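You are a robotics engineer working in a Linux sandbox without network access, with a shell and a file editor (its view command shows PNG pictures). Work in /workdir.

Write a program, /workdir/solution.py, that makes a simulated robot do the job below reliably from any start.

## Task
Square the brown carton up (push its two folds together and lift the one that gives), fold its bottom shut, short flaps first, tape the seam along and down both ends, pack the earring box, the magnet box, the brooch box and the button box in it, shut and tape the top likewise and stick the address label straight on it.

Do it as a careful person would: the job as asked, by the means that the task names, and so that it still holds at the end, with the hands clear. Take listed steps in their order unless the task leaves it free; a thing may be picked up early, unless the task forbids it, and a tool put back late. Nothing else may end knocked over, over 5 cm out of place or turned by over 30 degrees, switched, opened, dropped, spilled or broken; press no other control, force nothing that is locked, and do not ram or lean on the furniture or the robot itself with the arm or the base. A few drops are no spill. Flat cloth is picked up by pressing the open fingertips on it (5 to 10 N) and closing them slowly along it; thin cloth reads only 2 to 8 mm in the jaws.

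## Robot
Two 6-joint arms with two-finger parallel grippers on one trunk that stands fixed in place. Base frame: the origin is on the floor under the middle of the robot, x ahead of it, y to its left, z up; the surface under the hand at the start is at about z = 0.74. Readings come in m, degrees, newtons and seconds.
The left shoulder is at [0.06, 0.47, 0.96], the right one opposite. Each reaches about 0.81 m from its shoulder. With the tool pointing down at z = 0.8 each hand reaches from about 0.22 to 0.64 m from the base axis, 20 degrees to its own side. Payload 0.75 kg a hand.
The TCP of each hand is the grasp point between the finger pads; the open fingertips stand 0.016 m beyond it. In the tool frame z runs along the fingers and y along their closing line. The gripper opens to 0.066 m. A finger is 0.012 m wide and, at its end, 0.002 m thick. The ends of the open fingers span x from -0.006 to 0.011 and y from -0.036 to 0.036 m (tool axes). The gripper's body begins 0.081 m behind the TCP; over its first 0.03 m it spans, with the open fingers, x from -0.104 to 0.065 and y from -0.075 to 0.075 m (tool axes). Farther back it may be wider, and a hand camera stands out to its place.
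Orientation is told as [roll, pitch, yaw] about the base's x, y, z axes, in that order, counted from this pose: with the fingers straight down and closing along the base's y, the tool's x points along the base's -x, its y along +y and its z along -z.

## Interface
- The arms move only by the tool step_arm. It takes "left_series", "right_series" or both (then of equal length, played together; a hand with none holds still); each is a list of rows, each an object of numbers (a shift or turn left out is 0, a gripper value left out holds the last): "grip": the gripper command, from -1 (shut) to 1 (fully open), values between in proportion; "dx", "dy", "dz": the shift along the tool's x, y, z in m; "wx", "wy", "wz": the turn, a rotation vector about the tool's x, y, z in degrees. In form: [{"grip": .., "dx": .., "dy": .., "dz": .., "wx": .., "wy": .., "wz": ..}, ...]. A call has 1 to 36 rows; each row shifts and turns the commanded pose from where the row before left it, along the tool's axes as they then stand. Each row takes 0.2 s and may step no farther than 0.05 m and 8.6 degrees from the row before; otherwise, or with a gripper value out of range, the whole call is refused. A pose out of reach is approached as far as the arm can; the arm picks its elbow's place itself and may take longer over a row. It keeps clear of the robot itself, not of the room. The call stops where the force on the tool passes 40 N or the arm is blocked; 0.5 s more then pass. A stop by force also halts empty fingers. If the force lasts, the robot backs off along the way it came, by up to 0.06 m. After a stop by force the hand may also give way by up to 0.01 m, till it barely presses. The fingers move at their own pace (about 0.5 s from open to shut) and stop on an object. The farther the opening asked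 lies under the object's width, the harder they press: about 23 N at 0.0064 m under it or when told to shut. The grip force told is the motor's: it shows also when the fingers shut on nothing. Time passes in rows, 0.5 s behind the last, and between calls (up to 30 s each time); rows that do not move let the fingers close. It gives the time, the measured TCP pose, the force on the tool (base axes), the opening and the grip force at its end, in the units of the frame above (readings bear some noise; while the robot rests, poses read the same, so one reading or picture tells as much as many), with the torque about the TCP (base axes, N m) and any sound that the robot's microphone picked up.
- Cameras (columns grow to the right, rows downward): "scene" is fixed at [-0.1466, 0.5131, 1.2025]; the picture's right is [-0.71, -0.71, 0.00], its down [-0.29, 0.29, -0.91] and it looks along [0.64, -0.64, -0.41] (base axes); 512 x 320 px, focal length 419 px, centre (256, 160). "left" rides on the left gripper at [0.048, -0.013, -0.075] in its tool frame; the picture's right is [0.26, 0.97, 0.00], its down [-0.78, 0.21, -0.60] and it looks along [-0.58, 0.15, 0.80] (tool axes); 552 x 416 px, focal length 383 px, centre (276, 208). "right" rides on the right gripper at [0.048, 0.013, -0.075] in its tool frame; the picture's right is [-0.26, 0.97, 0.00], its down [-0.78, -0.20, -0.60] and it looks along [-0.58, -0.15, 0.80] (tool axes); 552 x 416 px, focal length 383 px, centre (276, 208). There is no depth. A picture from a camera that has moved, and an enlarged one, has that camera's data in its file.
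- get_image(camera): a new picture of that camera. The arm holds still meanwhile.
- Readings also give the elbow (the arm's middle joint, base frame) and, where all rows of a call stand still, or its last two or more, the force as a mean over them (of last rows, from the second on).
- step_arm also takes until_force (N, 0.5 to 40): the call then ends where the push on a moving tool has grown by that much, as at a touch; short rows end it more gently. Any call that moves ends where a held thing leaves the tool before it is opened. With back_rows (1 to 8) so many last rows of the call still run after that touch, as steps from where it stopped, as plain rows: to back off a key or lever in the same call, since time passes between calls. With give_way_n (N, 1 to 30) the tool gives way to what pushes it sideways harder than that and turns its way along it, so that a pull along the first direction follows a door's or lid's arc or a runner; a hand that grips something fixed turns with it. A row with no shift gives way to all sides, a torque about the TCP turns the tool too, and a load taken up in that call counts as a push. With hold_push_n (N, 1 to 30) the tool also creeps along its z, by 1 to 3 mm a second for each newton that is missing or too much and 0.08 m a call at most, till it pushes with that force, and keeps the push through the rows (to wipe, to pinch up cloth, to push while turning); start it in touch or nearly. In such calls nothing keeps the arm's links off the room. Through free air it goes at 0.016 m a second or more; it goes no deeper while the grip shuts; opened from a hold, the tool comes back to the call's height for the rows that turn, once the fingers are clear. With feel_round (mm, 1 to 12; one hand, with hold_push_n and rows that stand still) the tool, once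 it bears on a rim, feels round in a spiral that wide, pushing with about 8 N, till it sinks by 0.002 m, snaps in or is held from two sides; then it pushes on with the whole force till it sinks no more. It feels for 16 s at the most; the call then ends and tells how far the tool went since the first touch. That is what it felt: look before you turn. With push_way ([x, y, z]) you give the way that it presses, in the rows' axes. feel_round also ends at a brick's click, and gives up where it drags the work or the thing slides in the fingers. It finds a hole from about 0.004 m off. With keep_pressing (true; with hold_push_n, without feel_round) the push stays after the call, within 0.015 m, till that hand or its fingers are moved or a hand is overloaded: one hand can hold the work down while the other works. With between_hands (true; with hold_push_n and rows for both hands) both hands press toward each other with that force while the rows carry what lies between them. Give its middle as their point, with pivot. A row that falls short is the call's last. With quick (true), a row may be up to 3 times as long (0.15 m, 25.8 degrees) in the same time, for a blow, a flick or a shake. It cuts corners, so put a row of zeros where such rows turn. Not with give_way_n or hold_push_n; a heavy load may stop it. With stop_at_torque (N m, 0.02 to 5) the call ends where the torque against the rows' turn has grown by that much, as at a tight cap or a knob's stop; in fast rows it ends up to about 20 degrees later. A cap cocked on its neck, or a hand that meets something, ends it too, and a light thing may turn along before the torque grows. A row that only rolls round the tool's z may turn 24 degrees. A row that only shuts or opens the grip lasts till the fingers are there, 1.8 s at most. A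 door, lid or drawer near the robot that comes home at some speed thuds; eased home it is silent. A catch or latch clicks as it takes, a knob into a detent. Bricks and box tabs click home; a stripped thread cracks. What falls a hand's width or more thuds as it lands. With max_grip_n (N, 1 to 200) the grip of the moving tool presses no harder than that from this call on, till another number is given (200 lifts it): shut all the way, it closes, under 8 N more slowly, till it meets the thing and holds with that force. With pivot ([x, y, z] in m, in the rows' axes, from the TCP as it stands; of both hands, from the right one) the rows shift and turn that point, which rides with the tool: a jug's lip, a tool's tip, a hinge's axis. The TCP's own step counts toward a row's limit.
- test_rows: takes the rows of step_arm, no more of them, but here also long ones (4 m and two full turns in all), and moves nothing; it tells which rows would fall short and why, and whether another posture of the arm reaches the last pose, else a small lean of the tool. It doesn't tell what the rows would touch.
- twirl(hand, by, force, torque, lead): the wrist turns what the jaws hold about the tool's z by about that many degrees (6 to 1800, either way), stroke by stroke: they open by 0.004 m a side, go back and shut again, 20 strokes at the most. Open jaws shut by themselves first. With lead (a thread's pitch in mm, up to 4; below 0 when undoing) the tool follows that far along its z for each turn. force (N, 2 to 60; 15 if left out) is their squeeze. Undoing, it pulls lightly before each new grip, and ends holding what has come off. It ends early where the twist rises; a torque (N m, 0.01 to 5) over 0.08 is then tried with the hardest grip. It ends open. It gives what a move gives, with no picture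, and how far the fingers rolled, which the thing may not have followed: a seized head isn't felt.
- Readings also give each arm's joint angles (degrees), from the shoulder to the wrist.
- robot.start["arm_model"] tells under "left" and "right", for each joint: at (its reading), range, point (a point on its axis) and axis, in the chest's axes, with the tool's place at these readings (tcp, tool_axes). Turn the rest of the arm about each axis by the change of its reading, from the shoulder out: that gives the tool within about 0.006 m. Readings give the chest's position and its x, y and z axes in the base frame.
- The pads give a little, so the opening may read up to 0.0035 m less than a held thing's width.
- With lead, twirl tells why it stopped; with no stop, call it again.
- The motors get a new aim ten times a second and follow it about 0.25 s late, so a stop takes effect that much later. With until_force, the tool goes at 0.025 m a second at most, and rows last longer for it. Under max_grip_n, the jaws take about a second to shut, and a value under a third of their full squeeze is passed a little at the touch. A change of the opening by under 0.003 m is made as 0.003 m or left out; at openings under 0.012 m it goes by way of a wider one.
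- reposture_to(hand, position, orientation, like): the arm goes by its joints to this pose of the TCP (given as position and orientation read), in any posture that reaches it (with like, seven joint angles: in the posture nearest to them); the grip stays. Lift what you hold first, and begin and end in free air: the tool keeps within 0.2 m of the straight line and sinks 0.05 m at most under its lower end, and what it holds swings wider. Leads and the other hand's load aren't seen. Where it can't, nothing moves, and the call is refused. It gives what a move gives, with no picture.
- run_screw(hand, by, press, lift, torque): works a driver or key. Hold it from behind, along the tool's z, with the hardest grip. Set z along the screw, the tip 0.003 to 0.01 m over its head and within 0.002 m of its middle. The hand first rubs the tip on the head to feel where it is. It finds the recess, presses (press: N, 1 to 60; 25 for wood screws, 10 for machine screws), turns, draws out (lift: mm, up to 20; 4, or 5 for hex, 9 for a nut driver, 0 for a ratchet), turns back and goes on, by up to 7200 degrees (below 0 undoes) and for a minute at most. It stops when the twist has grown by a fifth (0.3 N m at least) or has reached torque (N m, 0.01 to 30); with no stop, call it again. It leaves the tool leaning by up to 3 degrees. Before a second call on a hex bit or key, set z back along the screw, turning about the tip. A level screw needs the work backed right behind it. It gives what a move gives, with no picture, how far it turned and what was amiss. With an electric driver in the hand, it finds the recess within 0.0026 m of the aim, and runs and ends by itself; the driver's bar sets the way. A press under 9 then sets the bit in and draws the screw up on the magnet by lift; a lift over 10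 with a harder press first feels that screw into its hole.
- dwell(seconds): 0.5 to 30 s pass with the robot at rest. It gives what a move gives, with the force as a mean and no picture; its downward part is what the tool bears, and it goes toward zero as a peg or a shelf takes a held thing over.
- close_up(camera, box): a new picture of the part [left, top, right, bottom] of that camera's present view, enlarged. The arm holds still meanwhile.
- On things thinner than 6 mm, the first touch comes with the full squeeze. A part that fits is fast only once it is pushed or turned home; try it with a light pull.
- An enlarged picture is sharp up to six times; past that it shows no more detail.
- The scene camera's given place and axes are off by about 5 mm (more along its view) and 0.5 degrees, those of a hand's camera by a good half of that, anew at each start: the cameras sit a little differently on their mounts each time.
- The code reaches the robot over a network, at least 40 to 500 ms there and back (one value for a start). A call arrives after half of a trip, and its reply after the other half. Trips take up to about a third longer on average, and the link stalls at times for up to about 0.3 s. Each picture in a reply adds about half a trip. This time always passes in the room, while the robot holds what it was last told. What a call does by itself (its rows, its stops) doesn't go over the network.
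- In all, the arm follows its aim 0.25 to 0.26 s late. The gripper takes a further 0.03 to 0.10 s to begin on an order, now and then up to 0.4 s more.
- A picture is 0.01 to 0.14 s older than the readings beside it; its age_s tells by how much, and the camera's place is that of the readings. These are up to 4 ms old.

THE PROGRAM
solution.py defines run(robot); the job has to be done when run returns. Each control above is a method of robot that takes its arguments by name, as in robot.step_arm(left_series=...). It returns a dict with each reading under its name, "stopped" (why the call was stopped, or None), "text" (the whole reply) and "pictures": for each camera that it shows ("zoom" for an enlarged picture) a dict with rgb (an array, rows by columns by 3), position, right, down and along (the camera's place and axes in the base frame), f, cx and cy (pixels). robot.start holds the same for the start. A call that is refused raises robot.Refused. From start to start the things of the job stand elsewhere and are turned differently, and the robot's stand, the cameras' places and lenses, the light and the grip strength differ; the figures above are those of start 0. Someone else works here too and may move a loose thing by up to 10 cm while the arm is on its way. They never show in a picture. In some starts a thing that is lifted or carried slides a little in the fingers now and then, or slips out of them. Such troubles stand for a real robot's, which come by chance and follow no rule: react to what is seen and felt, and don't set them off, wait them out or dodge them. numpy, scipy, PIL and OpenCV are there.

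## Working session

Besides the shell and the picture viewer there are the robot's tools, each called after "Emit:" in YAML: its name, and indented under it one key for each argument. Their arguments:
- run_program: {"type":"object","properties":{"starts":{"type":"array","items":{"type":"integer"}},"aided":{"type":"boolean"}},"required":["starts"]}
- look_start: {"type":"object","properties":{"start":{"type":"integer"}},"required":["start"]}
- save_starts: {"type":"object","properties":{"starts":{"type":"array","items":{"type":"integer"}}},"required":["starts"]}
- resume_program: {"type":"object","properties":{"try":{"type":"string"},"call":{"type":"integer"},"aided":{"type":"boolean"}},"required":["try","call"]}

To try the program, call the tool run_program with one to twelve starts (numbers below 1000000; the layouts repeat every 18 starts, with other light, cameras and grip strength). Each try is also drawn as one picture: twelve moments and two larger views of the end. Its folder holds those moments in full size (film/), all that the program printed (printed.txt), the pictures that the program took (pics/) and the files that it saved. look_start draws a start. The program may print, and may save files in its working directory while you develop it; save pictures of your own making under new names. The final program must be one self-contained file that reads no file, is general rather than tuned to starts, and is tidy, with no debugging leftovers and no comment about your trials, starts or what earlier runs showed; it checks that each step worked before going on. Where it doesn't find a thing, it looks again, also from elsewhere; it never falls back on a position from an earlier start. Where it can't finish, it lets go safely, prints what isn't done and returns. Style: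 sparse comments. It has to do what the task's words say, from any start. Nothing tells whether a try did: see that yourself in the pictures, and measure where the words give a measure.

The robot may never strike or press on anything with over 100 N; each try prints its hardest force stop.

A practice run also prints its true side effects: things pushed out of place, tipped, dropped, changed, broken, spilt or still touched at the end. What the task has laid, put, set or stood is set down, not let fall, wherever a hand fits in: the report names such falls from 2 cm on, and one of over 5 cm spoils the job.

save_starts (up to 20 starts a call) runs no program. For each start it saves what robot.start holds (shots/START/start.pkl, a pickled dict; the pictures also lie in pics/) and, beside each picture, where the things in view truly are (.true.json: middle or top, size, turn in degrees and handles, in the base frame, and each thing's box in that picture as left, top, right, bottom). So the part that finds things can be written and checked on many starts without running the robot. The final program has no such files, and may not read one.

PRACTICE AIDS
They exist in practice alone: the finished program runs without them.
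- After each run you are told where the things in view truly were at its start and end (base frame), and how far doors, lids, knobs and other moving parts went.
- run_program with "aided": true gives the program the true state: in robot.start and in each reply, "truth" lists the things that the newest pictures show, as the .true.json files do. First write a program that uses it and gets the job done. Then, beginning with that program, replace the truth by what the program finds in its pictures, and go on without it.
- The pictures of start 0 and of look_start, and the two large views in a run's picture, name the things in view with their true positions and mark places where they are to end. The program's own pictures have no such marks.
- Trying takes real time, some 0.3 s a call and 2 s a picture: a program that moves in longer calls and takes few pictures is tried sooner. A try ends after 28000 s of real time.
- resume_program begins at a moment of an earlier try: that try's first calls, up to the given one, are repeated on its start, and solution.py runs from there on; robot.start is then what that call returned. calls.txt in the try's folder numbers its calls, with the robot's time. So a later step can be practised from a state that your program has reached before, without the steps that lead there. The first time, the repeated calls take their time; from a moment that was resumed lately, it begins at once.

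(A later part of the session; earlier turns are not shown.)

```bash
cd /workdir; cat dev/h.py dev/x.py dev/dry dev/L dev/sv dev/su dev/build.py
```

```text
import sys, os, pickle, json, time, builtins, subprocess
sys.dont_write_bytecode = True
import glob, types
m = types.ModuleType('m'); sys.modules['m'] = m
_src = ''.join(open(f).read() for f in sorted(glob.glob('/workdir/src/*.py')))
import linecache; linecache.cache['m.py'] = (len(_src), None, _src.splitlines(True), 'm.py')
exec(compile(_src, 'm.py', 'exec'), m.__dict__)
from m import *
np.set_printoptions(precision=4, suppress=True, linewidth=200)
INRUN = '/runs/' in os.getcwd()
_log = open('log.txt', 'w') if INRUN else None
def print(*a, **k): builtins.print(*a, **k, file=_log, flush=True)
m.print = print
_call = Rig.call
def call(s, name, **k):
    r = _call(s, name, **k); s.n = getattr(s, 'n', 0) + 1; note(s, r)
    if INRUN and name == 'step_arm' and not r.get('stopped'):
        with open('lag.txt', 'a') as f:
            for h, a in s.arms.items():
                if h + '_series' in k: f.write(' '.join(map(str, np.round(np.r_[s.n, a.side, a.inverse(a.command, a.read_q), a.read_q, a.force, r[h + '_torque'], a.drift, a.weight], 3))) + '\n')
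    if r.get('stopped'): print('   STOP', s.n, r['stopped'][:150])
    extra = [l for l in r['text'].split('\n') if not l.startswith(('clock', 'left_', 'right_', 'left joints', 'right joints', 'chest', 'stops so far', 'taken', 'stopped')) and 'times; it has' not in l]
    if extra: print('   TEXT', s.n, extra)
    return r
Rig.call = call
_look = Rig.look
def look(s, name, box=None):
    v = _look(s, name, box); v.truth = {k: t for k, t in s.truth.items() if t['n'] == s.n}; v.n = s.n
    if INRUN:
        os.makedirs('v', exist_ok=True); pickle.dump(v, open(f'v/{s.n:03d}_{name}.pkl', 'wb'))
    return v
Rig.look = look
def note(s, r):
    if not hasattr(s, 'truth'): s.truth = {}
    for t in r.get('truth') or []: s.truth[t['name'].replace('brown carton ', '')] = dict(t, n=getattr(s, 'n', 0))
def show(s, *hs):
    for h in hs or HANDS:
        a = s.arms[h]; T = a.now
        print(f"#{s.n} {h[0]} {np.round(T.p, 3)} err {np.round((T.p - a.goal.p) * 1000, 1)} {np.round(rotvec(T.R @ a.goal.R.T), 1)} F {np.round(a.force)} gap {a.gap} q {np.round(a.read_q).astype(int)}")
def state(s, tag=''):
    T = s.truth; c = T.get('brown carton')
    out = f"   {tag}#{s.n} carton {c['centre']} yaw {c['yaw']} tilt {c['tilt']}{'' if c['n'] == s.n else ' OLD'} " if c else f'   {tag}'
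    for n, t in sorted(T.items(), key=lambda kv: kv[0].split()[1:] + kv[0].split()[:1]):
        if 'now' in t and t['n'] == s.n: out += ''.join(w[0] for w in n.split()[:2]) + f"={t['now']:.0f} "
    print(out)
def zoom_at(s, p, half):
    c = s.scene; u, v = c.project(p); r = c.f * half / ((p - c.pose.p) @ c.pose.R[:, 2])
    return s.look('scene', [max(0, u - 1.6 * r), max(0, v - r), min(512, u + 1.6 * r), min(320, v + r)])
class Stub: pass
Top = getattr(m, 'Job', None) or getattr(m, 'Seer', None) or Mover
def mark(s, name, **extra):
    rb = s.robot; s.robot = Stub(); s.robot.start = getattr(s, 'start0', None)
    s.extra = dict(getattr(s, 'extra', {}), **extra)
    pickle.dump(s, open(f'/workdir/ck/{name}.pkl', 'wb')); pickle.dump(s, open(f'ck_{name}.pkl', 'wb')); s.robot = rb
    print('MARK', name, 'call', s.n, os.path.basename(os.getcwd()))
def begin(robot, name=None):
    if name:
        s = pickle.load(open(name if '/' in name else f'/workdir/ck/{name}.pkl', 'rb')); s.robot = robot; s.__class__ = Top
        if robot is None: s.robot = Stub()
        s.robot.start = s.start0
        for a in s.arms.values(): a.__dict__ = dict(Arm(a.name, s.start0['arm_model'][a.name]).__dict__, **a.__dict__)
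        if not hasattr(s, 'things'): s.things = fixtures(s)
    else:
        s = Top(robot); s.n = 0; s.start0 = robot.start; s.extra = {}; note(s, robot.start)
    return s
def fresh():
    st = pickle.load(open('/workdir/shots/0/start.pkl', 'rb')); rb = Stub(); rb.start = st
    s = Top(rb); s.start0 = st; s.n = 0; s.extra = {}; s.truth = {}
    return s
def last(k=1): return subprocess.getoutput(f'/workdir/dev/L {k}')
def views(run=None):
    run = run or last()
    if '/' not in run: run = '/workdir/runs/' + run
    return {int(os.path.basename(f).split('_')[0]): pickle.load(open(f, 'rb')) for f in sorted(glob.glob(run + '/v/*.pkl'))}
def sheet(ims, cols=3, scale=1.0, out='/workdir/tmp/m.png', labels=None):
    from PIL import Image, ImageDraw
    L = []
    for i, a in enumerate(ims):
        lab = labels[i] if labels else ''
        if hasattr(a, 'rgb'): lab = lab or f'{getattr(a, "n", "")} {getattr(a, "name", "")}'; a = a.rgb
        im = Image.fromarray(a).convert('RGB'); im = im.resize((int(im.width * scale), int(im.height * scale)), Image.LANCZOS)
        ImageDraw.Draw(im).text((3, 3), lab, fill=(255, 255, 0)); L.append(im)
    w = max(i.width for i in L); rows = [L[i:i + cols] for i in range(0, len(L), cols)]; hs = [max(i.height for i in r) for r in rows]
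    W = Image.new('RGB', (w * min(cols, len(L)), sum(hs)))
    for j, r in enumerate(rows):
        for i, im in enumerate(r): W.paste(im, (i * w, sum(hs[:j])))
    W.save(out)
def up(v, k):
    w = Stub(); w.rgb = cv2.resize(cv2.convertScaleAbs(v.rgb, alpha=1.25), None, fx=k, fy=k, interpolation=cv2.INTER_CUBIC); w.v = v; w.k = k; w.n = getattr(v, 'n', ''); w.name = getattr(v, 'name', '')
    return w
def line(w, P, col=(255, 0, 0), closed=False):
    P = np.asarray(P)
    if (((P - w.v.pose.p) @ w.v.pose.R[:, 2]) < 0.005).any(): return
    uv = (w.v.project(P) + 0.5) * w.k - 0.5
    cv2.polylines(w.rgb, [np.round(np.clip(uv, -9000, 9000) * 16).astype(np.int32)], closed, col, 1, cv2.LINE_AA, 4)
def cuboid(w, T, lo, hi, col=(255, 0, 0)):
    for z in (lo[2], hi[2]): line(w, T @ np.array([[lo[0], lo[1], z], [hi[0], lo[1], z], [hi[0], hi[1], z], [lo[0], hi[1], z]]), col, True)
    for x in (lo[0], hi[0]):
        for y in (lo[1], hi[1]): line(w, T @ np.array([[x, y, lo[2]], [x, y, hi[2]]]), col)
def tpose(t): return Pose(t['centre'], turn(Z * t['yaw']))
def cam_mount(g, hand):
    a0 = Pose(g.start0[hand + '_position'], rpy(*g.start0[hand + '_orientation']))
    return a0.inv @ Camera(g.start0['pictures'][hand]).pose @ g.arms[hand].mount
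def shot(g, hand, p, half):
    a = g.arms[hand]; v = Camera(g.start0['pictures'][hand]); v.pose = a.now @ cam_mount(g, hand)
    c = v.project(p); r = v.f * half / norm(p - v.pose.p)
    return g.look(hand, [max(0, c[0] - 1.33 * r), max(0, c[1] - r), min(552, c[0] + 1.33 * r), min(416, c[1] + r)])
def gaze(g, hand, R, at, dist):
    """tool pose with axes R whose camera sees `at` between the fingertips"""
    M = cam_mount(g, hand); d = unit(vec(-0.012, 0, 0.016) - M.p)
    return Pose(at - R @ (M.p + d * dist), R)
def rect(v, T, z, x0, x1, y0, y1, res=0.0005, grid=0.02):
    xs = np.arange(x0, x1, res); ys = np.arange(y1, y0, -res)
    P = np.stack([*np.meshgrid(xs, ys), np.full((len(ys), len(xs)), z)], -1)
    uv = v.project(T @ P).astype(np.float32)
    im = cv2.remap(cv2.convertScaleAbs(v.rgb, alpha=1.25), uv[..., 0], uv[..., 1], cv2.INTER_LINEAR)
    if grid:
        for x in np.arange(np.ceil(x0 / grid), x1 / grid) * grid:
            c = int(round((x - x0) / res)); im[::3, min(c, im.shape[1] - 1)] = (0, 255, 255); cv2.putText(im, f'{x*1000:.0f}', (c + 1, 9), 0, 0.3, (255, 255, 0))
        for y in np.arange(np.ceil(y0 / grid), y1 / grid) * grid:
            c = int(round((y1 - y) / res)); im[min(c, im.shape[0] - 1), ::3] = (0, 255, 255); cv2.putText(im, f'{y*1000:.0f}', (0, c - 1), 0, 0.3, (255, 255, 0))
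    return im
DRY = bool(os.environ.get('DRY'))
if DRY:
    _play = Rig.play
    def play(s, tracks, **k):
        for h, t in tracks.items():
            a = s.arms[h]; Q = np.array([a.q] + t); mg = [a.margin(q) for q in Q]; i = int(np.argmin(mg))
            jump = np.abs(np.diff(Q, axis=0)).max()
            flag = mg[i] < 3 or jump > 14 or np.abs(Q[:, 4]).min() < 8
            if flag or os.environ['DRY'] == '2': builtins.print(f"#{s.n + 1} {h[0]} n={len(t)} end {np.round(Q[-1]).astype(int)} margin {mg[i]:.0f} at {np.round(Q[i]).astype(int)} jump {jump:.0f} q5min {np.abs(Q[:, 4]).min():.0f} {'<<<' if flag else ''}")
        return _play(s, tracks, **k)
    Rig.play = play
    def call(s, name, **k):
        s.n += 1
        for a in s.arms.values(): a.read_q = a.q - a.offset; a.read = a.forward(a.read_q)
        return dict(s.reading, stopped=None, text='', pictures={n: s.start0['pictures'][k.get('camera', 'scene')] for n in ('left', 'right', 'scene', 'zoom')})
    Rig.call = call
    _rep = Rig.reposture
    def mark(s, name, **k): pass
    def show(*a): pass
    def state(*a): pass
def why(g, hand, poses, gap=None, touch=(), ignore=()):
    a = g.arms[hand]; out = []
    for q in a.postures(poses[0]):
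        qs = a.track(poses, q); c, r = a.body(qs, gap); worst = []
        for name, t in g.things.items():
            if name in ignore: continue
            d = Solid(t.blocks()).distance(c.reshape(-1, 3)).reshape(len(c), -1) - r
            if name in touch: d = d[:, :27]
            worst.append((round(d.min() * 1000), name, int(d.min(0).argmin())))
        o = g.arms[HANDS[1 - HANDS.index(hand)]]
        if 'arm' not in ignore: d = between((c, r), o.body(o.q)) - 0.01; worst.append((round(d.min() * 1000), 'arm', int(d.min(0).argmin())))
        k = int(np.argmin([a.margin(x) for x in qs]))
        out.append(f'm {a.margin(qs):.0f} {np.round(qs[k]).astype(int)} q5 {np.abs(qs[:, 4]).min():.0f} {min(worst)}')
    return ' | '.join(out)
from h import *
def clasp(B, w, squeeze, tau=35, half=0.1085):
    """hands on the two end walls of box frame B (x = long axis, left hand at -x)"""
    u = B.R[:, 0]; t = np.radians(tau); out = {}
    for h, s in (('left', 1), ('right', -1)):
        z = s * u * np.cos(t) + w * np.sin(t); x = w * np.cos(t) - s * u * np.sin(t)
        R = np.stack([x, np.cross(z, x), z], 1)
        out[h] = Pose(B.p - s * u * (half - squeeze) - R @ vec(-0.003, 0, 0.016), R)
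    return out
def carry(g, path, w, sq=0.005, tau=35, peek=None):
    B = path[0]; far = clasp(B, w, -0.03, tau); on = clasp(B, w, sq, tau)
    enter(g, **{h: [far[h] + Z * 0.12, far[h]] + [P @ B.inv @ on[h] for P in path] for h in HANDS})
    g.move(**far, grip=1, rest=1); g.settle(*HANDS)
    g.move(**on, step=0.008, rest=1); show(g)
    rel = {h: B.inv @ on[h] for h in HANDS}
    for to in path[1:]:
        n = max(1, int(max(B.apart(to)[0] / 0.02, B.apart(to)[1] / 5)))
        g.move(**{h: [B.toward(to, (k + 1) / n) @ rel[h] for k in range(n)] for h in HANDS}, step=0.02, rest=1); B = to
        if peek: peek(B)
    off = {h: B @ path[0].inv @ far[h] for h in HANDS}
    g.move(**off, step=0.008); g.move(**{h: off[h] + Z * 0.1 + B.R[:, 0] * (-0.02 if h == 'left' else 0.02) for h in HANDS})
def branch(arm, poses):
    best = None
    for flip in (0, 1):
        q = arm.inverse(poses[0], vec(0, 0, 0, 0, 90, 0)); q[3:] = wrap(q[3:])
        if flip: q[3:] = wrap(q[3:] + 180); q[4] = -wrap(q[4] - 180)
        first, worst, at = q, 99, poses[0]
        for to in poses:
            n = max(1, int(max(at.apart(to)[0] / 0.02, at.apart(to)[1] / 5)))
            for k in range(n):
                q = arm.inverse(at.toward(to, (k + 1) / n), q); worst = min(worst, arm.margin(q), abs(q[4]) + 0)
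            at = to
        if best is None or worst > best[0]: best = worst, first
    return best
def enter(g, **ways):
    for h, poses in ways.items():
        m_, q = branch(g.arms[h], poses); print('enter', h, round(m_), np.round(q))
        if q[4] * g.arms[h].q[4] < 0: g.reposture(h, q)
        else: g.swing(**{h: q})
ROLLER = vec(0.1405, -0.0495, 0)
HOLD = Pose((-0.0525, -0.019, -0.0065), turn(Y * -53) @ turn(Z * 180) @ DOWN)
def use(p, E, d):
    a = np.radians(E); x = -d * np.cos(a) - Z * np.sin(a); z = np.cross(Z, d); R = np.stack([x, np.cross(z, x), z], 1)
    return Pose(p - R @ ROLLER, R) @ HOLD
def gun(g, tag=''):
    t = g.truth['red tape gun']; G = g.right.now @ HOLD.inv
    print('  ', tag, t['centre'], t['yaw'], t['tilt'], t['handles'], 'pred', G.p, G @ vec(-0.094, -0.017, 0), 'roller', G @ ROLLER, [k for k in g.truth if 'tape' in k and 'gun' not in k])
def eye(g, hand, at, frm, roll=0):
    """tool pose that puts the hand camera at frm with `at` in the clear upper part of the picture"""
    M = cam_mount(g, hand); z = unit(at - frm); x = unit(np.cross(z, Z)); R = np.stack([x, np.cross(z, x), z], 1) @ turn(Z * roll)
    return Pose(frm, R) @ M.inv
def watch(g, hand, at, frm):
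    a = g.arms[hand]; best = None
    for roll in range(0, 360, 15):
        T = eye(g, hand, at, frm, roll); q = a.inverse(T, a.q); m_ = min(a.margin(q), 15) - 0.02 * np.abs(q - a.q).max()
        if best is None or m_ > best[0]: best = m_, q, roll, T
    print('watch', best[:3], best[3].p); g.swing(**{hand: best[1]}, rest=2)
def upright(v):
    d = -Z @ v.pose.R; a = np.degrees(np.arctan2(d[0], d[1])); h, w = v.rgb.shape[:2]
    return cv2.warpAffine(v.rgb, cv2.getRotationMatrix2D((w / 2, h / 2), -a, 1), (w, h))
def true_roller(g, B):
    t = g.truth['red tape gun']; c, hd = B.inv @ vec(*t['centre']), B.inv @ vec(*t['handles'][0])
    a = np.arctan2(c[2] - hd[2], c[0] - hd[0]) - np.arctan2(0.017, 0.094); x = vec(np.cos(a), 0, np.sin(a)); y = vec(-np.sin(a), 0, np.cos(a))
    return np.round((c + x * 0.1405 - y * 0.0495) * 1000), round(-np.degrees(a)), round(c[1] * 1000), round(hd[1] * 1000), t['n'] == g.n
#!/bin/bash
cd /workdir/tmp; DRY=${1:-1} python3 -B -c "
import runpy; runpy.run_path('/workdir/solution.py')['run'](None); print('dry ok')" 2>&1 | tail -${2:-25} | cut -c1-220
#!/bin/bash
# last run dir
ls -d /workdir/runs/* | sort -t/ -k4 -n | tail -${1:-1} | head -1
#!/usr/bin/env python3
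# sv [-r run] [-c cols] [-s scale] [n ...]   sheet of saved views (default last 6)
import sys; sys.path.insert(0,'/workdir/dev')
from h import *
a=sys.argv[1:];o={'-r':None,'-c':3,'-s':0.9}
while a and a[0] in o: o[a[0]]=a[1];a=a[2:]
V=views(o['-r']);ks=sorted(V)
sel=ks[int(a[0]):] if a and a[0][0]=='-' else ([int(x) for x in a] or ks[-6:])
print(ks[-30:]);sheet([V[k] for k in sel],int(o['-c']),float(o['-s']))
#!/usr/bin/env python3
import sys; sys.path.insert(0,'/workdir/dev')
from x import *
a=sys.argv[1:];o={'-r':None,'-c':3,'-s':0.9}
while a and a[0] in o: o[a[0]]=a[1];a=a[2:]
V=views(o['-r']);ks=sorted(V)
sel=ks[int(a[0]):] if a and a[0][0]=='-' else ([int(x) for x in a] or ks[-6:])
print(ks[-30:]);sheet([cv2.convertScaleAbs(upright(V[k]),alpha=1.2) for k in sel],int(o['-c']),float(o['-s']),labels=[str(k) for k in sel])
import glob,sys
src=''.join(open(f).read() for f in sorted(glob.glob('/workdir/src/*.py')))
open('/workdir/dev/m.py','w').write(src)
if len(sys.argv)>1: open('/workdir/solution.py','w').write(src)
```

View /workdir/start0/pics/000_scene.png

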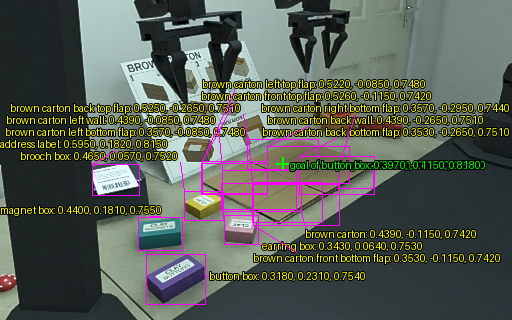

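```bash
cd /workdir && for r in 019 021 027 031; do echo "=== $r"; cat runs/${r}_start1/solution.py; done
```

```text
=== 019
import sys; sys.path.insert(0, '/workdir/dev')
from h import *
def run(robot):
    g = begin(robot, 'cal1')
    C = Pose((0.426, -0.021, TABLE + 0.003), turn(Z * -97)); u, v = C.R[:, 0], C.R[:, 1]
    t = np.radians(27); RL = axes(v * np.sin(t) - Z * np.cos(t), v)
    tipL = vec(0.003, -0.002, 0.016)
    def L(p): return Pose(p - RL @ tipL, RL)
    def tilt(t): t = np.radians(t); return axes(-u * np.sin(t) - Z * np.cos(t), -u)
    tipR = vec(0.003, -0.034, 0.016)
    def Rr(p, t=42): return Pose(p - tilt(t) @ tipR, tilt(t))
    V = -0.02; U = -0.01
    def rep():
        print(f'#{g.n} tips', np.round(C.inv @ (g.left.now @ tipL) * 1000, 1), np.round(C.inv @ (g.right.now @ tipR) * 1000, 1), 'F', g.left.force, g.right.force)
    g.move(left=L(C @ vec(U, -0.131, 0.12)), right=Rr(C @ vec(0.275, V, 0.12)), grip=dict(left=-1, right=1))
    g.move(left=L(C @ vec(U, -0.131, 0.02)), right=Rr(C @ vec(0.275, V, 0.02)), rest=1); rep()
    g.move(left=L(C @ vec(U, -0.131, 0.003)), right=Rr(C @ vec(0.27, V, 0.002)), rest=1); rep()
    g.move(left=L(C @ vec(U, -0.116, 0.003)), step=0.005, rest=1); rep(); g.look('left'); state(g)
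    g.move(left=L(C @ vec(U, -0.115, -0.005)), step=0.005, rest=1); rep(); g.look('left'); state(g)
    g.move(right=Rr(C @ vec(0.25, V, 0.002)), step=0.005, rest=1); rep()
    mark(g, 'sq0')
    def arc(a, rad=0.142): r = np.radians(a); return Rr(C @ vec(0.108 + rad * np.cos(r), V, 0.002 + rad * np.sin(r)), min(42 + a * 0.3, 65))
    at = 0
    for top in (25, 45, 65):
        g.move(right=[arc(a) for a in range(at + 5, top + 1, 5)], step=0.01, rest=1); rep()
        zoom_at(g, C @ vec(0.07, 0, 0.05), 0.16); state(g, 'held ')
        at = max(0, top - 45)
        g.move(right=[arc(a) for a in range(top - 5, at - 1, -5)], step=0.01, rest=1); rep()
        zoom_at(g, C @ vec(0.07, 0, 0.05), 0.16); state(g, 'free ')
    mark(g, 'sq1')
=== 021
import sys; sys.path.insert(0, '/workdir/dev')
from h import *
def run(robot):
    g = begin(robot, 'sq1_019')
    C = Pose((0.442, -0.021, TABLE + 0.003), turn(Z * -94)); u, v = C.R[:, 0], C.R[:, 1]
    def left(t):
        t = np.radians(t); RL = axes(turn(Z * 5) @ u * np.sin(t) - Z * np.cos(t), turn(Z * 5) @ v)
        return axes(RL[:, 2], -RL[:, 1]) if RL[2, 0] > 0 else RL
    tipL = vec(0.009, 0, 0.016)
    def L(p, t=42): return Pose(p - left(t) @ tipL, left(t))
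    def tilt(t): t = np.radians(t); return axes(-u * np.sin(t) - Z * np.cos(t), -u)
    tipR = vec(0.003, -0.034, 0.016)
    def Rr(p, t=42): return Pose(p - tilt(t) @ tipR, tilt(t))
    V = -0.025
    def rep():
        print(f'#{g.n} tips', np.round(C.inv @ (g.left.now @ tipL) * 1000, 1), np.round(C.inv @ (g.right.now @ tipR) * 1000, 1), 'F', g.left.force, g.right.force)
    g.move(left=[g.left.goal + vec(-0.005, 0, 0.012), g.left.goal + vec(-0.02, 0.03, 0.12), L(C @ vec(-0.14, -0.06, 0.12)), L(C @ vec(-0.122, V, 0.03)), L(C @ vec(-0.116, V, 0.004))], rest=1); rep()
    g.move(right=[Rr(C @ vec(0.29, V, 0.04), 30), Rr(C @ vec(0.32, V, 0.07), 20)])
    g.move(left=[L(C @ vec(-0.065, V, 0.004))], rest=1); rep()
    zoom_at(g, C @ vec(0.07, 0, 0.05), 0.16); state(g)
    c = g.truth['brown carton']; C = Pose((*c['centre'][:2], TABLE + 0.003), turn(Z * c['yaw'])); u, v = C.R[:, 0], C.R[:, 1]
    g.move(left=L(C @ vec(-0.115, V, -0.002), 50), rest=1); rep()
    def arc(a, pre=0.008):
        r = np.radians(a); fold = vec(0.105 + 0.154 * np.cos(r), V, 0.004 + 0.154 * np.sin(r)); d = unit(fold - vec(-0.105, V, 0))
        return Rr(C @ (fold - pre * d + vec(-0.004, 0, -0.015)), 20)
    g.move(right=[arc(15, -0.02), arc(15, 0.005)], rest=1); rep()
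    mark(g, 'sq2a')
    at = 15
    for top in (40, 65, 90, 105):
        g.move(right=[arc(a) for a in range(at + 5, top + 1, 5)], step=0.015, rest=1); rep()
        zoom_at(g, C @ vec(0.07, 0, 0.07), 0.16); state(g, 'held ')
        if top == 90: g.call('dwell', seconds=20)
        at = max(15, top - 55)
        g.move(right=[arc(a, 0.004) for a in range(top - 5, at - 1, -5)], step=0.015, rest=1); rep()
        zoom_at(g, C @ vec(0.07, 0, 0.07), 0.16); state(g, 'free ')
    mark(g, 'sq2')
=== 027
import sys; sys.path.insert(0, '/workdir/dev')
from h import *
def run(robot):
    g = begin(robot, 'sq2a_021')
    C = Pose((0.442, -0.056, TABLE + 0.003), turn(Z * -94)); u, v = C.R[:, 0], C.R[:, 1]
    def tilt(t): t = np.radians(t); return axes(-u * np.sin(t) - Z * np.cos(t), -u)
    V = -0.025
    def fold(a): r = np.radians(a); return vec(0.107 + 0.152 * np.cos(r), V, 0.005 + 0.15 * np.sin(r))
    def outer(p, t, gap): return Pose(C @ p - tilt(t) @ vec(0.003, -gap / 2, 0.016), tilt(t))
    def inner(p, t, gap): return Pose(C @ p - tilt(t) @ vec(0.003, gap / 2, 0.016), tilt(t))
    def rep(tag):
        show(g, 'right'); zoom_at(g, C @ vec(0.0, 0, 0.07), 0.16); state(g, tag)
    def arc(a, pre=0.006):
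        f = fold(a); d = unit(f - vec(-0.105, V, 0))
        return outer(f - pre * d + vec(-0.006, 0, -0.015), 28, 0.045)
    g.move(right=[arc(a) for a in range(15, 81, 5)], step=0.015, grip=0.045 / 0.033 - 1, rest=1); rep('80 ')
    P = lambda a, pre: inner(fold(a) + vec(-0.046 + max(a - 95, 0) * 0.0005, 0, -pre), 28, 0.045)
    g.move(right=[P(83, 0.006)], step=0.005, rest=1); rep('press ')
    g.move(left=[g.left.goal + vec(0, 0.05, 0.03), g.left.goal + vec(-0.03, 0.2, 0.2)]); rep('alone ')
    at = 85
    for top in (125, 135, 145):
        g.move(right=[P(a, 0.006) for a in range(at, top + 1, 5)], step=0.015, rest=1); rep('held ')
        at = top - 55
        g.move(right=[P(a, 0.004) for a in range(top, at - 1, -5)], step=0.015, rest=1); rep('back ')
    g.move(right=g.right.goal + vec(0, -0.01, 0.05)); rep('free ')
    mark(g, 'sq4')
=== 031
import sys; sys.path.insert(0, '/workdir/dev')
from x import *
def run(robot):
    g = begin(robot, 'sq4')
    B = Pose((0.445, -0.046, TABLE + 0.002 + 0.0785), turn(Z * -93)); u, v = B.R[:, 0], B.R[:, 1]
    def peek(B): show(g); zoom_at(g, B.p, 0.2); state(g)
    def at(p, yaw, roll): return Pose(p, turn(Z * yaw) @ turn(X * roll))
    g.move(right=g.right.goal + vec(0, -0.12, 0.05))
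    top = vec(0.41, -0.04, TABLE + 0.17); stand = vec(0.39, -0.03, TABLE + 0.002 + 0.124)
    carry(g, [B, B + Z * 0.04, at(top, -90, -45), at(stand + Z * 0.025, -85, -90), at(stand, -85, -90)], turn(u * 45) @ -Z, tau=10, peek=peek)
    peek(B); mark(g, 'up0')
    B = at(stand, -85, 0); u = B.R[:, 0]
    carry(g, [B, at(stand + vec(-0.01, 0.02, 0), -38, 0)], turn(u * 50) @ -Z, sq=0.003)
    peek(B); mark(g, 'up1')
```

```bash
cd /workdir && for r in 035 037 041 046 048; do echo "=== $r"; cat runs/${r}_start1/solution.py; done; cat tmp/t1.py
```

```text
=== 035
import sys; sys.path.insert(0, '/workdir/dev')
from x import *
def run(robot):
    g = begin(robot, 'short0')
    B = Pose((0.4035, -0.027, 0.911), turn(Z * -85)); u, v = B.R[:, 0], B.R[:, 1]
    def peek(tag=''): show(g); zoom_at(g, B.p, 0.2); state(g, tag)
    def S(h, a, r=0.04, off=0.004):
        s = 1 if h == 'left' else -1; t = np.interp(a, (90, 135, 170), (30, 15, -3)); f = np.radians(a)
        R = B.R @ turn(Y * -s * t) @ turn(X * 15) @ turn(Z * 90) @ DOWN
        p = vec(-s * (0.1065 - r * np.sin(f) + off * np.cos(f)), 0.025, r * np.cos(f) + off * np.sin(f))
        return Pose(B @ p - R @ vec(0.003, 0, 0.016), R)
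    g.move(**{h: S(h, 60, off=0.02) for h in HANDS}, rest=1); g.settle(*HANDS)
    for top, wait in ((140, 0), (140, 0), (140, 20), (155, 0), (170, 0), (170, 20)):
        g.move(**{h: [S(h, a) for a in np.linspace(70, top, 10)] for h in HANDS}, step=0.012, rest=1)
        if wait: g.call('dwell', seconds=wait)
        peek(f'held {top} {wait}')
        g.move(**{h: [S(h, a, off=0.006) for a in np.linspace(top, 60, 8)] for h in HANDS}, step=0.015, rest=1); zoom_at(g, B.p, 0.2); state(g, 'free')
    g.call('dwell', seconds=20); peek('later')
    mark(g, 'short1')
=== 037
import sys; sys.path.insert(0, '/workdir/dev')
from x import *
def run(robot):
    g = begin(robot, 'short1')
    B = Pose((0.401, -0.024, 0.915), turn(Z * -86)); u, v = B.R[:, 0], B.R[:, 1]
    def peek(tag=''): show(g); zoom_at(g, B.p, 0.2); state(g, tag)
    def F(h, a, off=0.004):
        s = 1 if h == 'left' else -1; f = np.radians(a); r = 0.06
        R = B.R @ turn(Y * -s * 42) @ turn(Z * (0 if s > 0 else 180)) @ DOWN
        p = vec(-s * 0.04, s * (0.0765 - r * np.sin(f) + (off + 0.006) * np.cos(f)), r * np.cos(f) + off * np.sin(f))
        return Pose(B @ p - R @ vec(0.009, 0, 0.016), R)
    g.move(**{h: g.arms[h].goal + Z * 0.09 + u * (-0.04 if h == 'left' else 0.04) for h in HANDS})
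    enter(g, **{h: [F(h, 0, off=0.02) + Z * 0.07, F(h, 0), F(h, 90)] for h in HANDS})
    g.move(**{h: F(h, 0, off=0.02) for h in HANDS}, rest=1); g.settle(*HANDS)
    at = 0
    for top in (20, 45, 70, 90):
        g.move(**{h: [F(h, a) for a in np.linspace(at, top, 4)] for h in HANDS}, step=0.008, rest=1); peek(f'held {top}'); at = top
    g.move(**{h: F(h, 90, -0.006) for h in HANDS}, rest=1); peek('press')
    g.move(**{h: [F(h, a, 0.008) for a in (90, 70, 50, 30)] for h in HANDS}, step=0.012); peek('free')
    mark(g, 'long0')
    G = Pose((0.496, -0.439, 0.772), turn(Z * 8)); T = G @ Pose((-0.047, -0.017, -0.005), DOWN)
    g.move(right=F('right', 30, 0.05) + u * 0.15)
    R = F('left', 0).R; H = Pose(B @ vec(-0.055, 0, 0) - R @ vec(0.009, 0, 0.016), R)
    g.move(left=[F('left', 30, 0.008) + Z * 0.04, H + Z * 0.09], grip=1, rest=2); g.settle('left')
    g.move(left=H + Z * 0.02, step=0.008); peek('half')
    g.move(left=H - Z * 0.004, step=0.008, rest=2); peek('hold')
    enter(g, right=[T + Z * 0.2, T])
    g.move(right=T + Z * 0.04, rest=1, grip=0.5); g.settle('right'); g.move(right=T, rest=1)
    g.grip('right', 0, rest=4)
    g.move(right=T + Z * 0.03, step=0.01); g.move(right=T + Z * 0.22, step=0.02, rest=2)
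    U = use(B @ vec(0.17, 0, -0.045), 100, -u)
    U0 = use(B @ vec(0.25, 0, -0.03), 100, -u); m_, q = branch(g.right, [U0, U, use(B @ vec(0, 0, 0.015), 80, -u)])
    g.swing(right=q, pace=5)
    g.move(right=U, step=0.02, twist=5, rest=2); g.settle('right'); peek('gun'); gun(g)
    mark(g, 'tape0')
=== 041
import sys; sys.path.insert(0, '/workdir/dev')
from x import *
import x as xx
def centre(g, z=0.915):
    t = g.truth['brown carton']; R = turn(Z * t['yaw']); return Pose(np.r_[(t['centre'] + R[:, 1] * 0.0765)[:2], z], R)
def run(robot):
    g = begin(robot, 'long0')
    B = Pose((0.402, -0.018, 0.835), turn(Z * -83)); to = Pose((0.41, -0.1, 0.835), turn(Z * -45)); u = B.R[:, 0]
    def peek(tag=''): show(g); zoom_at(g, B.p, 0.22); state(g, tag)
    g.move(**{h: g.arms[h].goal + Z * 0.03 + u * (-0.12 if h == 'left' else 0.12) for h in HANDS})
    cl = lambda B, sq: clasp(B, -Z, sq, 58)
    g.move(**{h: [T + Z * 0.1, T] for h, T in cl(B, -0.02).items()}, grip=1, rest=1); g.settle(*HANDS)
    g.move(**cl(B, 0.008), step=0.008, rest=1); peek('on')
    g.move(**{h: [cl(B.toward(to, k / 10), 0.008)[h] for k in range(1, 11)] for h in HANDS}, step=0.012, rest=1); peek('there')
    g.move(**cl(to, -0.012), step=0.008)
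    g.move(right=g.right.goal + vec(-0.03, -0.06, 0.03), left=g.left.goal + vec(-0.02, 0.02, 0.05))
    peek('off'); B = centre(g) if not DRY else to + Z * 0.08; u = B.R[:, 0]; print(B.p, heading(u))
    R = B.R @ turn(Y * -42) @ DOWN; H = Pose(B @ vec(-0.06, 0, 0) - R @ vec(0.009, 0, 0.016), R)
    g.move(left=g.left.goal + Z * 0.08); g.move(left=H + Z * 0.09, grip=1, rest=2); g.settle('left')
    g.move(left=H - Z * 0.02, step=0.008, rest=2); peek('hold')
    mark(g, 'hold0', B=B)
    xx.HOLD = Pose((-0.050, -0.017, -0.005), turn(Y * -42) @ turn(Z * 180) @ DOWN)
    G = Pose((0.496, -0.439, 0.772), turn(Z * 8)); T = G @ xx.HOLD; T = T.about(T.p, Z * 3)
    g.move(right=g.right.goal + vec(-0.06, -0.12, 0.1))
    q = g.right.inverse(T + Z * 0.08, vec(0, 0, 0, 160, 30, 0)); print(q)
    g.swing(right=g.right.inverse(T + Z * 0.25, vec(0, 0, 0, 0, 30, 0)) * [1, 1, 1, 0, 0, 0] + vec(0, 0, 0, 90, 20, 0)); g.swing(right=q, grip=0.5, rest=2); g.look('right')
    g.move(right=T + Z * 0.03, rest=1); g.settle('right'); g.move(right=T, step=0.008, rest=1); show(g, 'right'); g.look('right')
    g.grip('right', 0, rest=4); show(g, 'right')
    g.move(right=T + Z * 0.03, step=0.008, rest=1); g.look('right'); gun(g)
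    g.move(right=T + Z * 0.08, step=0.01, rest=2); show(g, 'right'); g.look('right'); gun(g)
    mark(g, 'gun2')
=== 046
import sys; sys.path.insert(0, '/workdir/dev')
from x import *
def run(robot):
    g = begin(robot, 'tape0'); a = g.right
    B = Pose((0.411, -0.1025, 0.916), turn(Z * -43)); u, v = B.R[:, 0], B.R[:, 1]
    c = g.things['carton'] = Carton(B - Z * 0.052, 90); c.flaps[0] = 90
    g.things['leaflet'] = leaflet(flat(0.585, -0.077, -11)); g.things['feeder'] = Thing(flat(0.593, 0.217, -76), FEEDER)
    a.weight, a.centre_of_mass, a.bias = 4.0, HOLD.inv @ vec(0.03, 0, 0), np.zeros(6)
    e, r = 0.1085, 0.013
    def W(x, z, E, n=(0, 0), force=0):
        T = use(B @ vec(x, -0.006, z), E, -u)
        return a.bearing(T, -force * (B.R @ vec(n[0], 0, n[1])), B @ vec(x, 0, z)) + B.R @ vec(n[0], 0, n[1]) * -force * 0.0007, T
    def go(*args, step=0.008, rest=0, **k):
        aim, T = W(*args, **k); g.move(right=aim, step=step, twist=4, rest=rest)
        print(f'#{g.n}', np.round(args[:3], 3), 'roller', np.round(B.inv @ (a.now @ HOLD.inv @ ROLLER) * 1000, 1), 'aim', np.round(B.inv @ (aim @ HOLD.inv @ ROLLER) * 1000), 'dq', np.round(a.q - a.read_q - a.offset, 1), a.gap)
    go(e + 0.045, -0.05, 85); go(e + 0.025, -0.055, 85)
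    go(e + r, -0.055, 85, (1, 0), 5, rest=2)
    for z in (-0.04, -0.025, -0.01, 0.0): go(e + r, z, 85, (1, 0), 5)
    for t in (30, 60, 90):
        s, co = np.sin(np.radians(t)), np.cos(np.radians(t)); go(e + r * co, r * s, 83, (co, s), 4, step=0.005)
    for x in (0.085, 0.06, 0.04): go(x, r, 80, (0, 1), 6)
    mark(g, 'tape1')
    R = turn(Z * -90) @ turn(Y * -50) @ DOWN; S = Pose(B @ vec(-0.01, 0.058, 0) - R @ vec(0.009, 0, 0.016), R)
    g.move(left=[g.left.goal + Z * 0.05, S + Z * 0.035], step=0.02, grip=-1); g.move(left=S - Z * 0.025, step=0.008, rest=1); show(g, 'left')
    for x in (0.01, -0.02, -0.05, -0.08, -e): go(x, r, np.interp(x, (-0.1, 0.045), (42, 80)), (0, 1), 6)
    mark(g, 'tape2')
    for t in (120, 150, 180):
        s, co = np.sin(np.radians(t)), np.cos(np.radians(t)); go(-e + r * co, r * s, 40, (co, s), 3, step=0.005)
    for z in (-0.015, -0.03, -0.045, -0.06): go(-e - r, z, 38, (-1, 0), 5)
    mark(g, 'tape3')
    for E in (46, 54, 62): go(-e - r, -0.06, E, (-1, 0), 2, rest=1)
    go(-e - 0.05, -0.05, 62); go(-e - 0.03, 0.04, 65, step=0.02); go(0.0, 0.07, 80, step=0.03); go(0.1, 0.07, 80, step=0.03); g.move(right=a.goal + vec(-0.1, -0.25, 0))
    zoom_at(g, B @ vec(-0.06, 0, 0), 0.1); state(g); gun(g)
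    g.move(left=g.left.goal + Z * 0.08, grip=1)
    G = Pose((0.496, -0.439, 0.772), turn(Z * 8)); T = G @ HOLD; T = T.about(T.p, Z * 3)
    a.held = np.array([[*(HOLD.inv @ vec(*p[:3])), p[3]] for p in ((0.033, 0.006, 0, 0.06), (0.125, -0.045, 0, 0.04), (-0.13, -0.017, 0, 0.02))])
    q = a.inverse(T + Z * 0.08, vec(0, 0, 0, 160, 30, 0)); print(q)
    g.travel('right', q, pace=0.022, allowed=lambda R: (R @ HOLD.R.T)[..., 2, 2] > -0.15)
    g.look('right'); gun(g)
    T0 = G @ Pose((-0.050, -0.017, -0.005), turn(Y * -48) @ turn(Z * 180) @ DOWN); T0 = T0.about(T0.p, Z * 3)
    g.move(right=[T + Z * 0.02, T0], step=0.006, rest=2); show(g, 'right'); g.look('right'); gun(g)
    g.grip('right', 0.05, rest=2); a.weight = 0; a.held = np.zeros((0, 4)); g.move(right=T0 + Z * 0.08, step=0.015); g.look('right'); gun(g)
    mark(g, 'taped')
    for h, at, frm in (('right', B @ vec(0.09, 0, -0.02), B @ vec(0.25, -0.05, 0.1)), ('left', B @ vec(-0.09, 0, -0.02), B @ vec(-0.22, 0.05, 0.13))):
        g.enter([(0, {h: [eye(g, h, at, frm, roll)]}, None) for roll in range(0, 360, 30)], 'look'); g.look(h)
=== 048
import sys; sys.path.insert(0, '/workdir/dev')
from x import *
def run(robot):
    g = begin(robot, 'tape0'); a = g.right
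    B = Pose((0.411, -0.1025, 0.916), turn(Z * -43)); u, v = B.R[:, 0], B.R[:, 1]
    c = g.things['carton'] = Carton(B - Z * 0.052, 90); c.flaps[0] = 90
    g.things['leaflet'] = leaflet(flat(0.585, -0.077, -11)); g.things['feeder'] = Thing(flat(0.593, 0.217, -76), FEEDER)
    a.weight, a.centre_of_mass, a.bias = 4.5, HOLD.inv @ vec(0.03, 0, 0), np.zeros(6)
    a.held = np.array([[*(HOLD.inv @ vec(*p[:3])), p[3]] for p in ((0.033, 0.006, 0, 0.06), (0.125, -0.04, 0, 0.04), (-0.13, -0.017, 0, 0.02))])
    e, r = 0.1085, 0.013
    def W(x, z, E, n=(0, 0), force=0):
        T = use(B @ vec(x, -0.008, z), E, -u)
        return a.bearing(T, -force * (B.R @ vec(n[0], 0, n[1])), B @ vec(x, 0, z)) + B.R @ vec(n[0], 0, n[1]) * -force * 0.0007, T
    def go(*args, step=0.008, rest=0, see=False, **k):
        aim, T = W(*args, **k); g.move(right=aim, step=step, twist=4, rest=rest)
        print(f'#{g.n}', np.round(args[:3], 3), args[4:], 'roller', np.round(B.inv @ (a.now @ HOLD.inv @ ROLLER) * 1000), 'dq', np.round(a.q - a.read_q - a.offset, 1), a.gap)
        if see: g.look('scene'); print('      true', true_roller(g, B), B.inv @ vec(*g.truth['brown carton']['centre']))
    go(e + 0.03, -0.06, 85, rest=1)
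    go(e + r, -0.06, 85, (1, 0), 7.5, rest=2)
    for z in (-0.04, -0.02, -0.003): go(e + r, z, 85, (1, 0), 7.5)
    go(e + r, 0.008, 85, (1, 0), 2); go(e + r, 0.024, 85); go(e - 0.004, 0.022, 83, see=True)
    go(e - 0.006, r, 83, (0, 1), 7, rest=1, see=True)
    for x in (0.08, 0.055, 0.03): go(x, r, 80, (0, 1), 7)
    mark(g, 'tape1')
    g.move(left=[g.left.goal + Z * 0.06, g.left.goal + vec(0.0, 0.2, 0.08)], step=0.02)
    for x in (0.0, -0.03, -0.06, -0.09): go(x, r, np.interp(x, (-0.1, 0.03), (42, 80)), (0, 1), 7)
    opts = []
    for az in (-90, -80, -100, -70):
        for lean in (45, 55):
            R = turn(Z * az) @ turn(Y * -lean) @ DOWN; S = Pose(B @ vec(0.015, 0.02, 0) - R @ vec(0.009, 0, 0.016), R)
            opts.append((0, {'left': [S + Z * 0.04, S]}, (S, az, lean)))
    S, az, lean = g.enter(opts, 'hold', touch=['carton']); print(az, lean)
    g.move(left=g.left.bearing(S, -Z * 18), step=0.008, rest=1); show(g, 'left')
    mark(g, 'tape2'); g.look('left')
    go(-e, r, 40, (0, 1), 6); go(-e - r - 0.006, 0.012, 38, step=0.005); go(-e - r - 0.004, -0.008, 38, step=0.005, see=True)
    go(-e - r, -0.012, 38, (-1, 0), 7, rest=1, see=True)
    for z in (-0.03, -0.045, -0.06): go(-e - r, z, 38, (-1, 0), 7, see=z < -0.05)
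    mark(g, 'tape3')
    for E in (46, 54, 62, 70): go(-e - r, -0.06, E, (-1, 0), 4, rest=1)
    go(-e - 0.05, -0.05, 62, see=True); g.move(left=[g.left.goal + Z * 0.08, g.left.goal + vec(0, 0.2, 0.1)]); go(-e - 0.03, 0.04, 65, step=0.02); go(0.0, 0.07, 80, step=0.03); go(0.1, 0.07, 80, step=0.03); g.move(right=a.goal + vec(-0.1, -0.25, 0))
    zoom_at(g, B @ vec(-0.06, 0, 0), 0.1); state(g); gun(g)
    G = Pose((0.496, -0.439, 0.772), turn(Z * 8)); T = G @ HOLD; T = T.about(T.p, Z * 3)
    q = a.inverse(T + Z * 0.08, vec(0, 0, 0, 160, 30, 0))
    g.travel('right', q, pace=0.022, allowed=lambda R: (R @ HOLD.R.T)[..., 2, 2] > -0.15)
    T0 = G @ Pose((-0.050, -0.017, -0.005), turn(Y * -44) @ turn(Z * 180) @ DOWN); T0 = T0.about(T0.p, Z * 3)
    g.move(right=[T + Z * 0.02, T0], step=0.006, rest=2); g.look('right'); gun(g)
    g.grip('right', 0.05, rest=2); a.weight = 0; a.held = np.zeros((0, 4)); g.move(right=T0 + Z * 0.08, step=0.015); g.look('right'); gun(g)
    mark(g, 'taped')
    for h, at, frm in (('right', B @ vec(0.09, 0, -0.02), B @ vec(0.25, -0.05, 0.1)), ('left', B @ vec(-0.09, 0, -0.02), B @ vec(-0.22, 0.05, 0.13))):
        g.enter([(0, {h: [eye(g, h, at, frm, roll)]}, None) for roll in range(0, 360, 30)], 'look'); g.look(h)
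import sys; sys.path.insert(0,'/workdir/dev')
from x import *
import itertools
g=fresh(); a=g.right; e,r=0.1085,0.013
S=[(0.033+0.028*np.cos(t),0.009+0.028*np.sin(t),0.038) for t in np.radians(np.arange(0,360,60))]+[(0.132,-0.04,0.035),(0.098,-0.03,0.033),(-0.135,-0.017,0.02),(-0.1,-0.017,0.02)]
a.held=np.array([[*(HOLD.inv@vec(x,y,0)),rr] for x,y,rr in S]); a.gap=0.022
x0,top=float(sys.argv[1]),float(sys.argv[2])
g.things['leaflet']=leaflet(flat(x0+0.19,-0.15,0)); g.things['feeder']=Thing(flat(x0+0.21,0.095,-90),FEEDER)
for y in (-0.1,-0.06,-0.02,0.02):
  row=''
  for yaw in (-55,-45,-35,-25,-15):
    B=flat(x0,y,yaw,top); u=B.R[:,0]; c=g.things['carton']=Carton(B-Z*0.0515,90); c.flaps[0]=90; c.flaps[1]=0 if top>0.9 else 90
    W=lambda x,z,E: use(B@vec(x,0,z),E,-u)
    P=[W(e+0.035,-0.06,85),W(e+r,0.02,85),W(0.03,r,80),W(-0.09,r,42),W(-e-r,r,38),W(-e-r,-0.06,38),W(-e-r,-0.06,64)]
    s,qs=Room(g,'right',['carton'],['arm']).rate(P)
    if qs is None: row+=f' | {yaw} none'; continue
    ends=[a.inverse(T,qs[-1]) for T in P[3:]]; ob=a.body(np.array(ends)); ob=(ob[0].reshape(-1,3),np.tile(ob[1],len(ends)))
    room=Room(g,'left',['carton']); room.other=ob; best=(-9,None)
    for p,az,lean,roll in itertools.product(((0.0,0.035),(0.03,0.035),(0.06,0.035)),(-80,-95,-110),(45,60),(0,90,-90)):
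        R=turn(Z*az)@turn(Y*-lean)@DOWN@turn(Z*roll); T=Pose(B@vec(*p,0)-R@vec(0.003,0,0.016),R)
        s2,_=room.rate([T],0.0)
        if s2>best[0]: best=s2,(p[0],az,lean,roll)
    row+=f' | {yaw} m{a.margin(qs):.0f} s{s:.1f} h{best[0]:.1f} {best[1]}'
  print(y,row.replace(', ',','))
```

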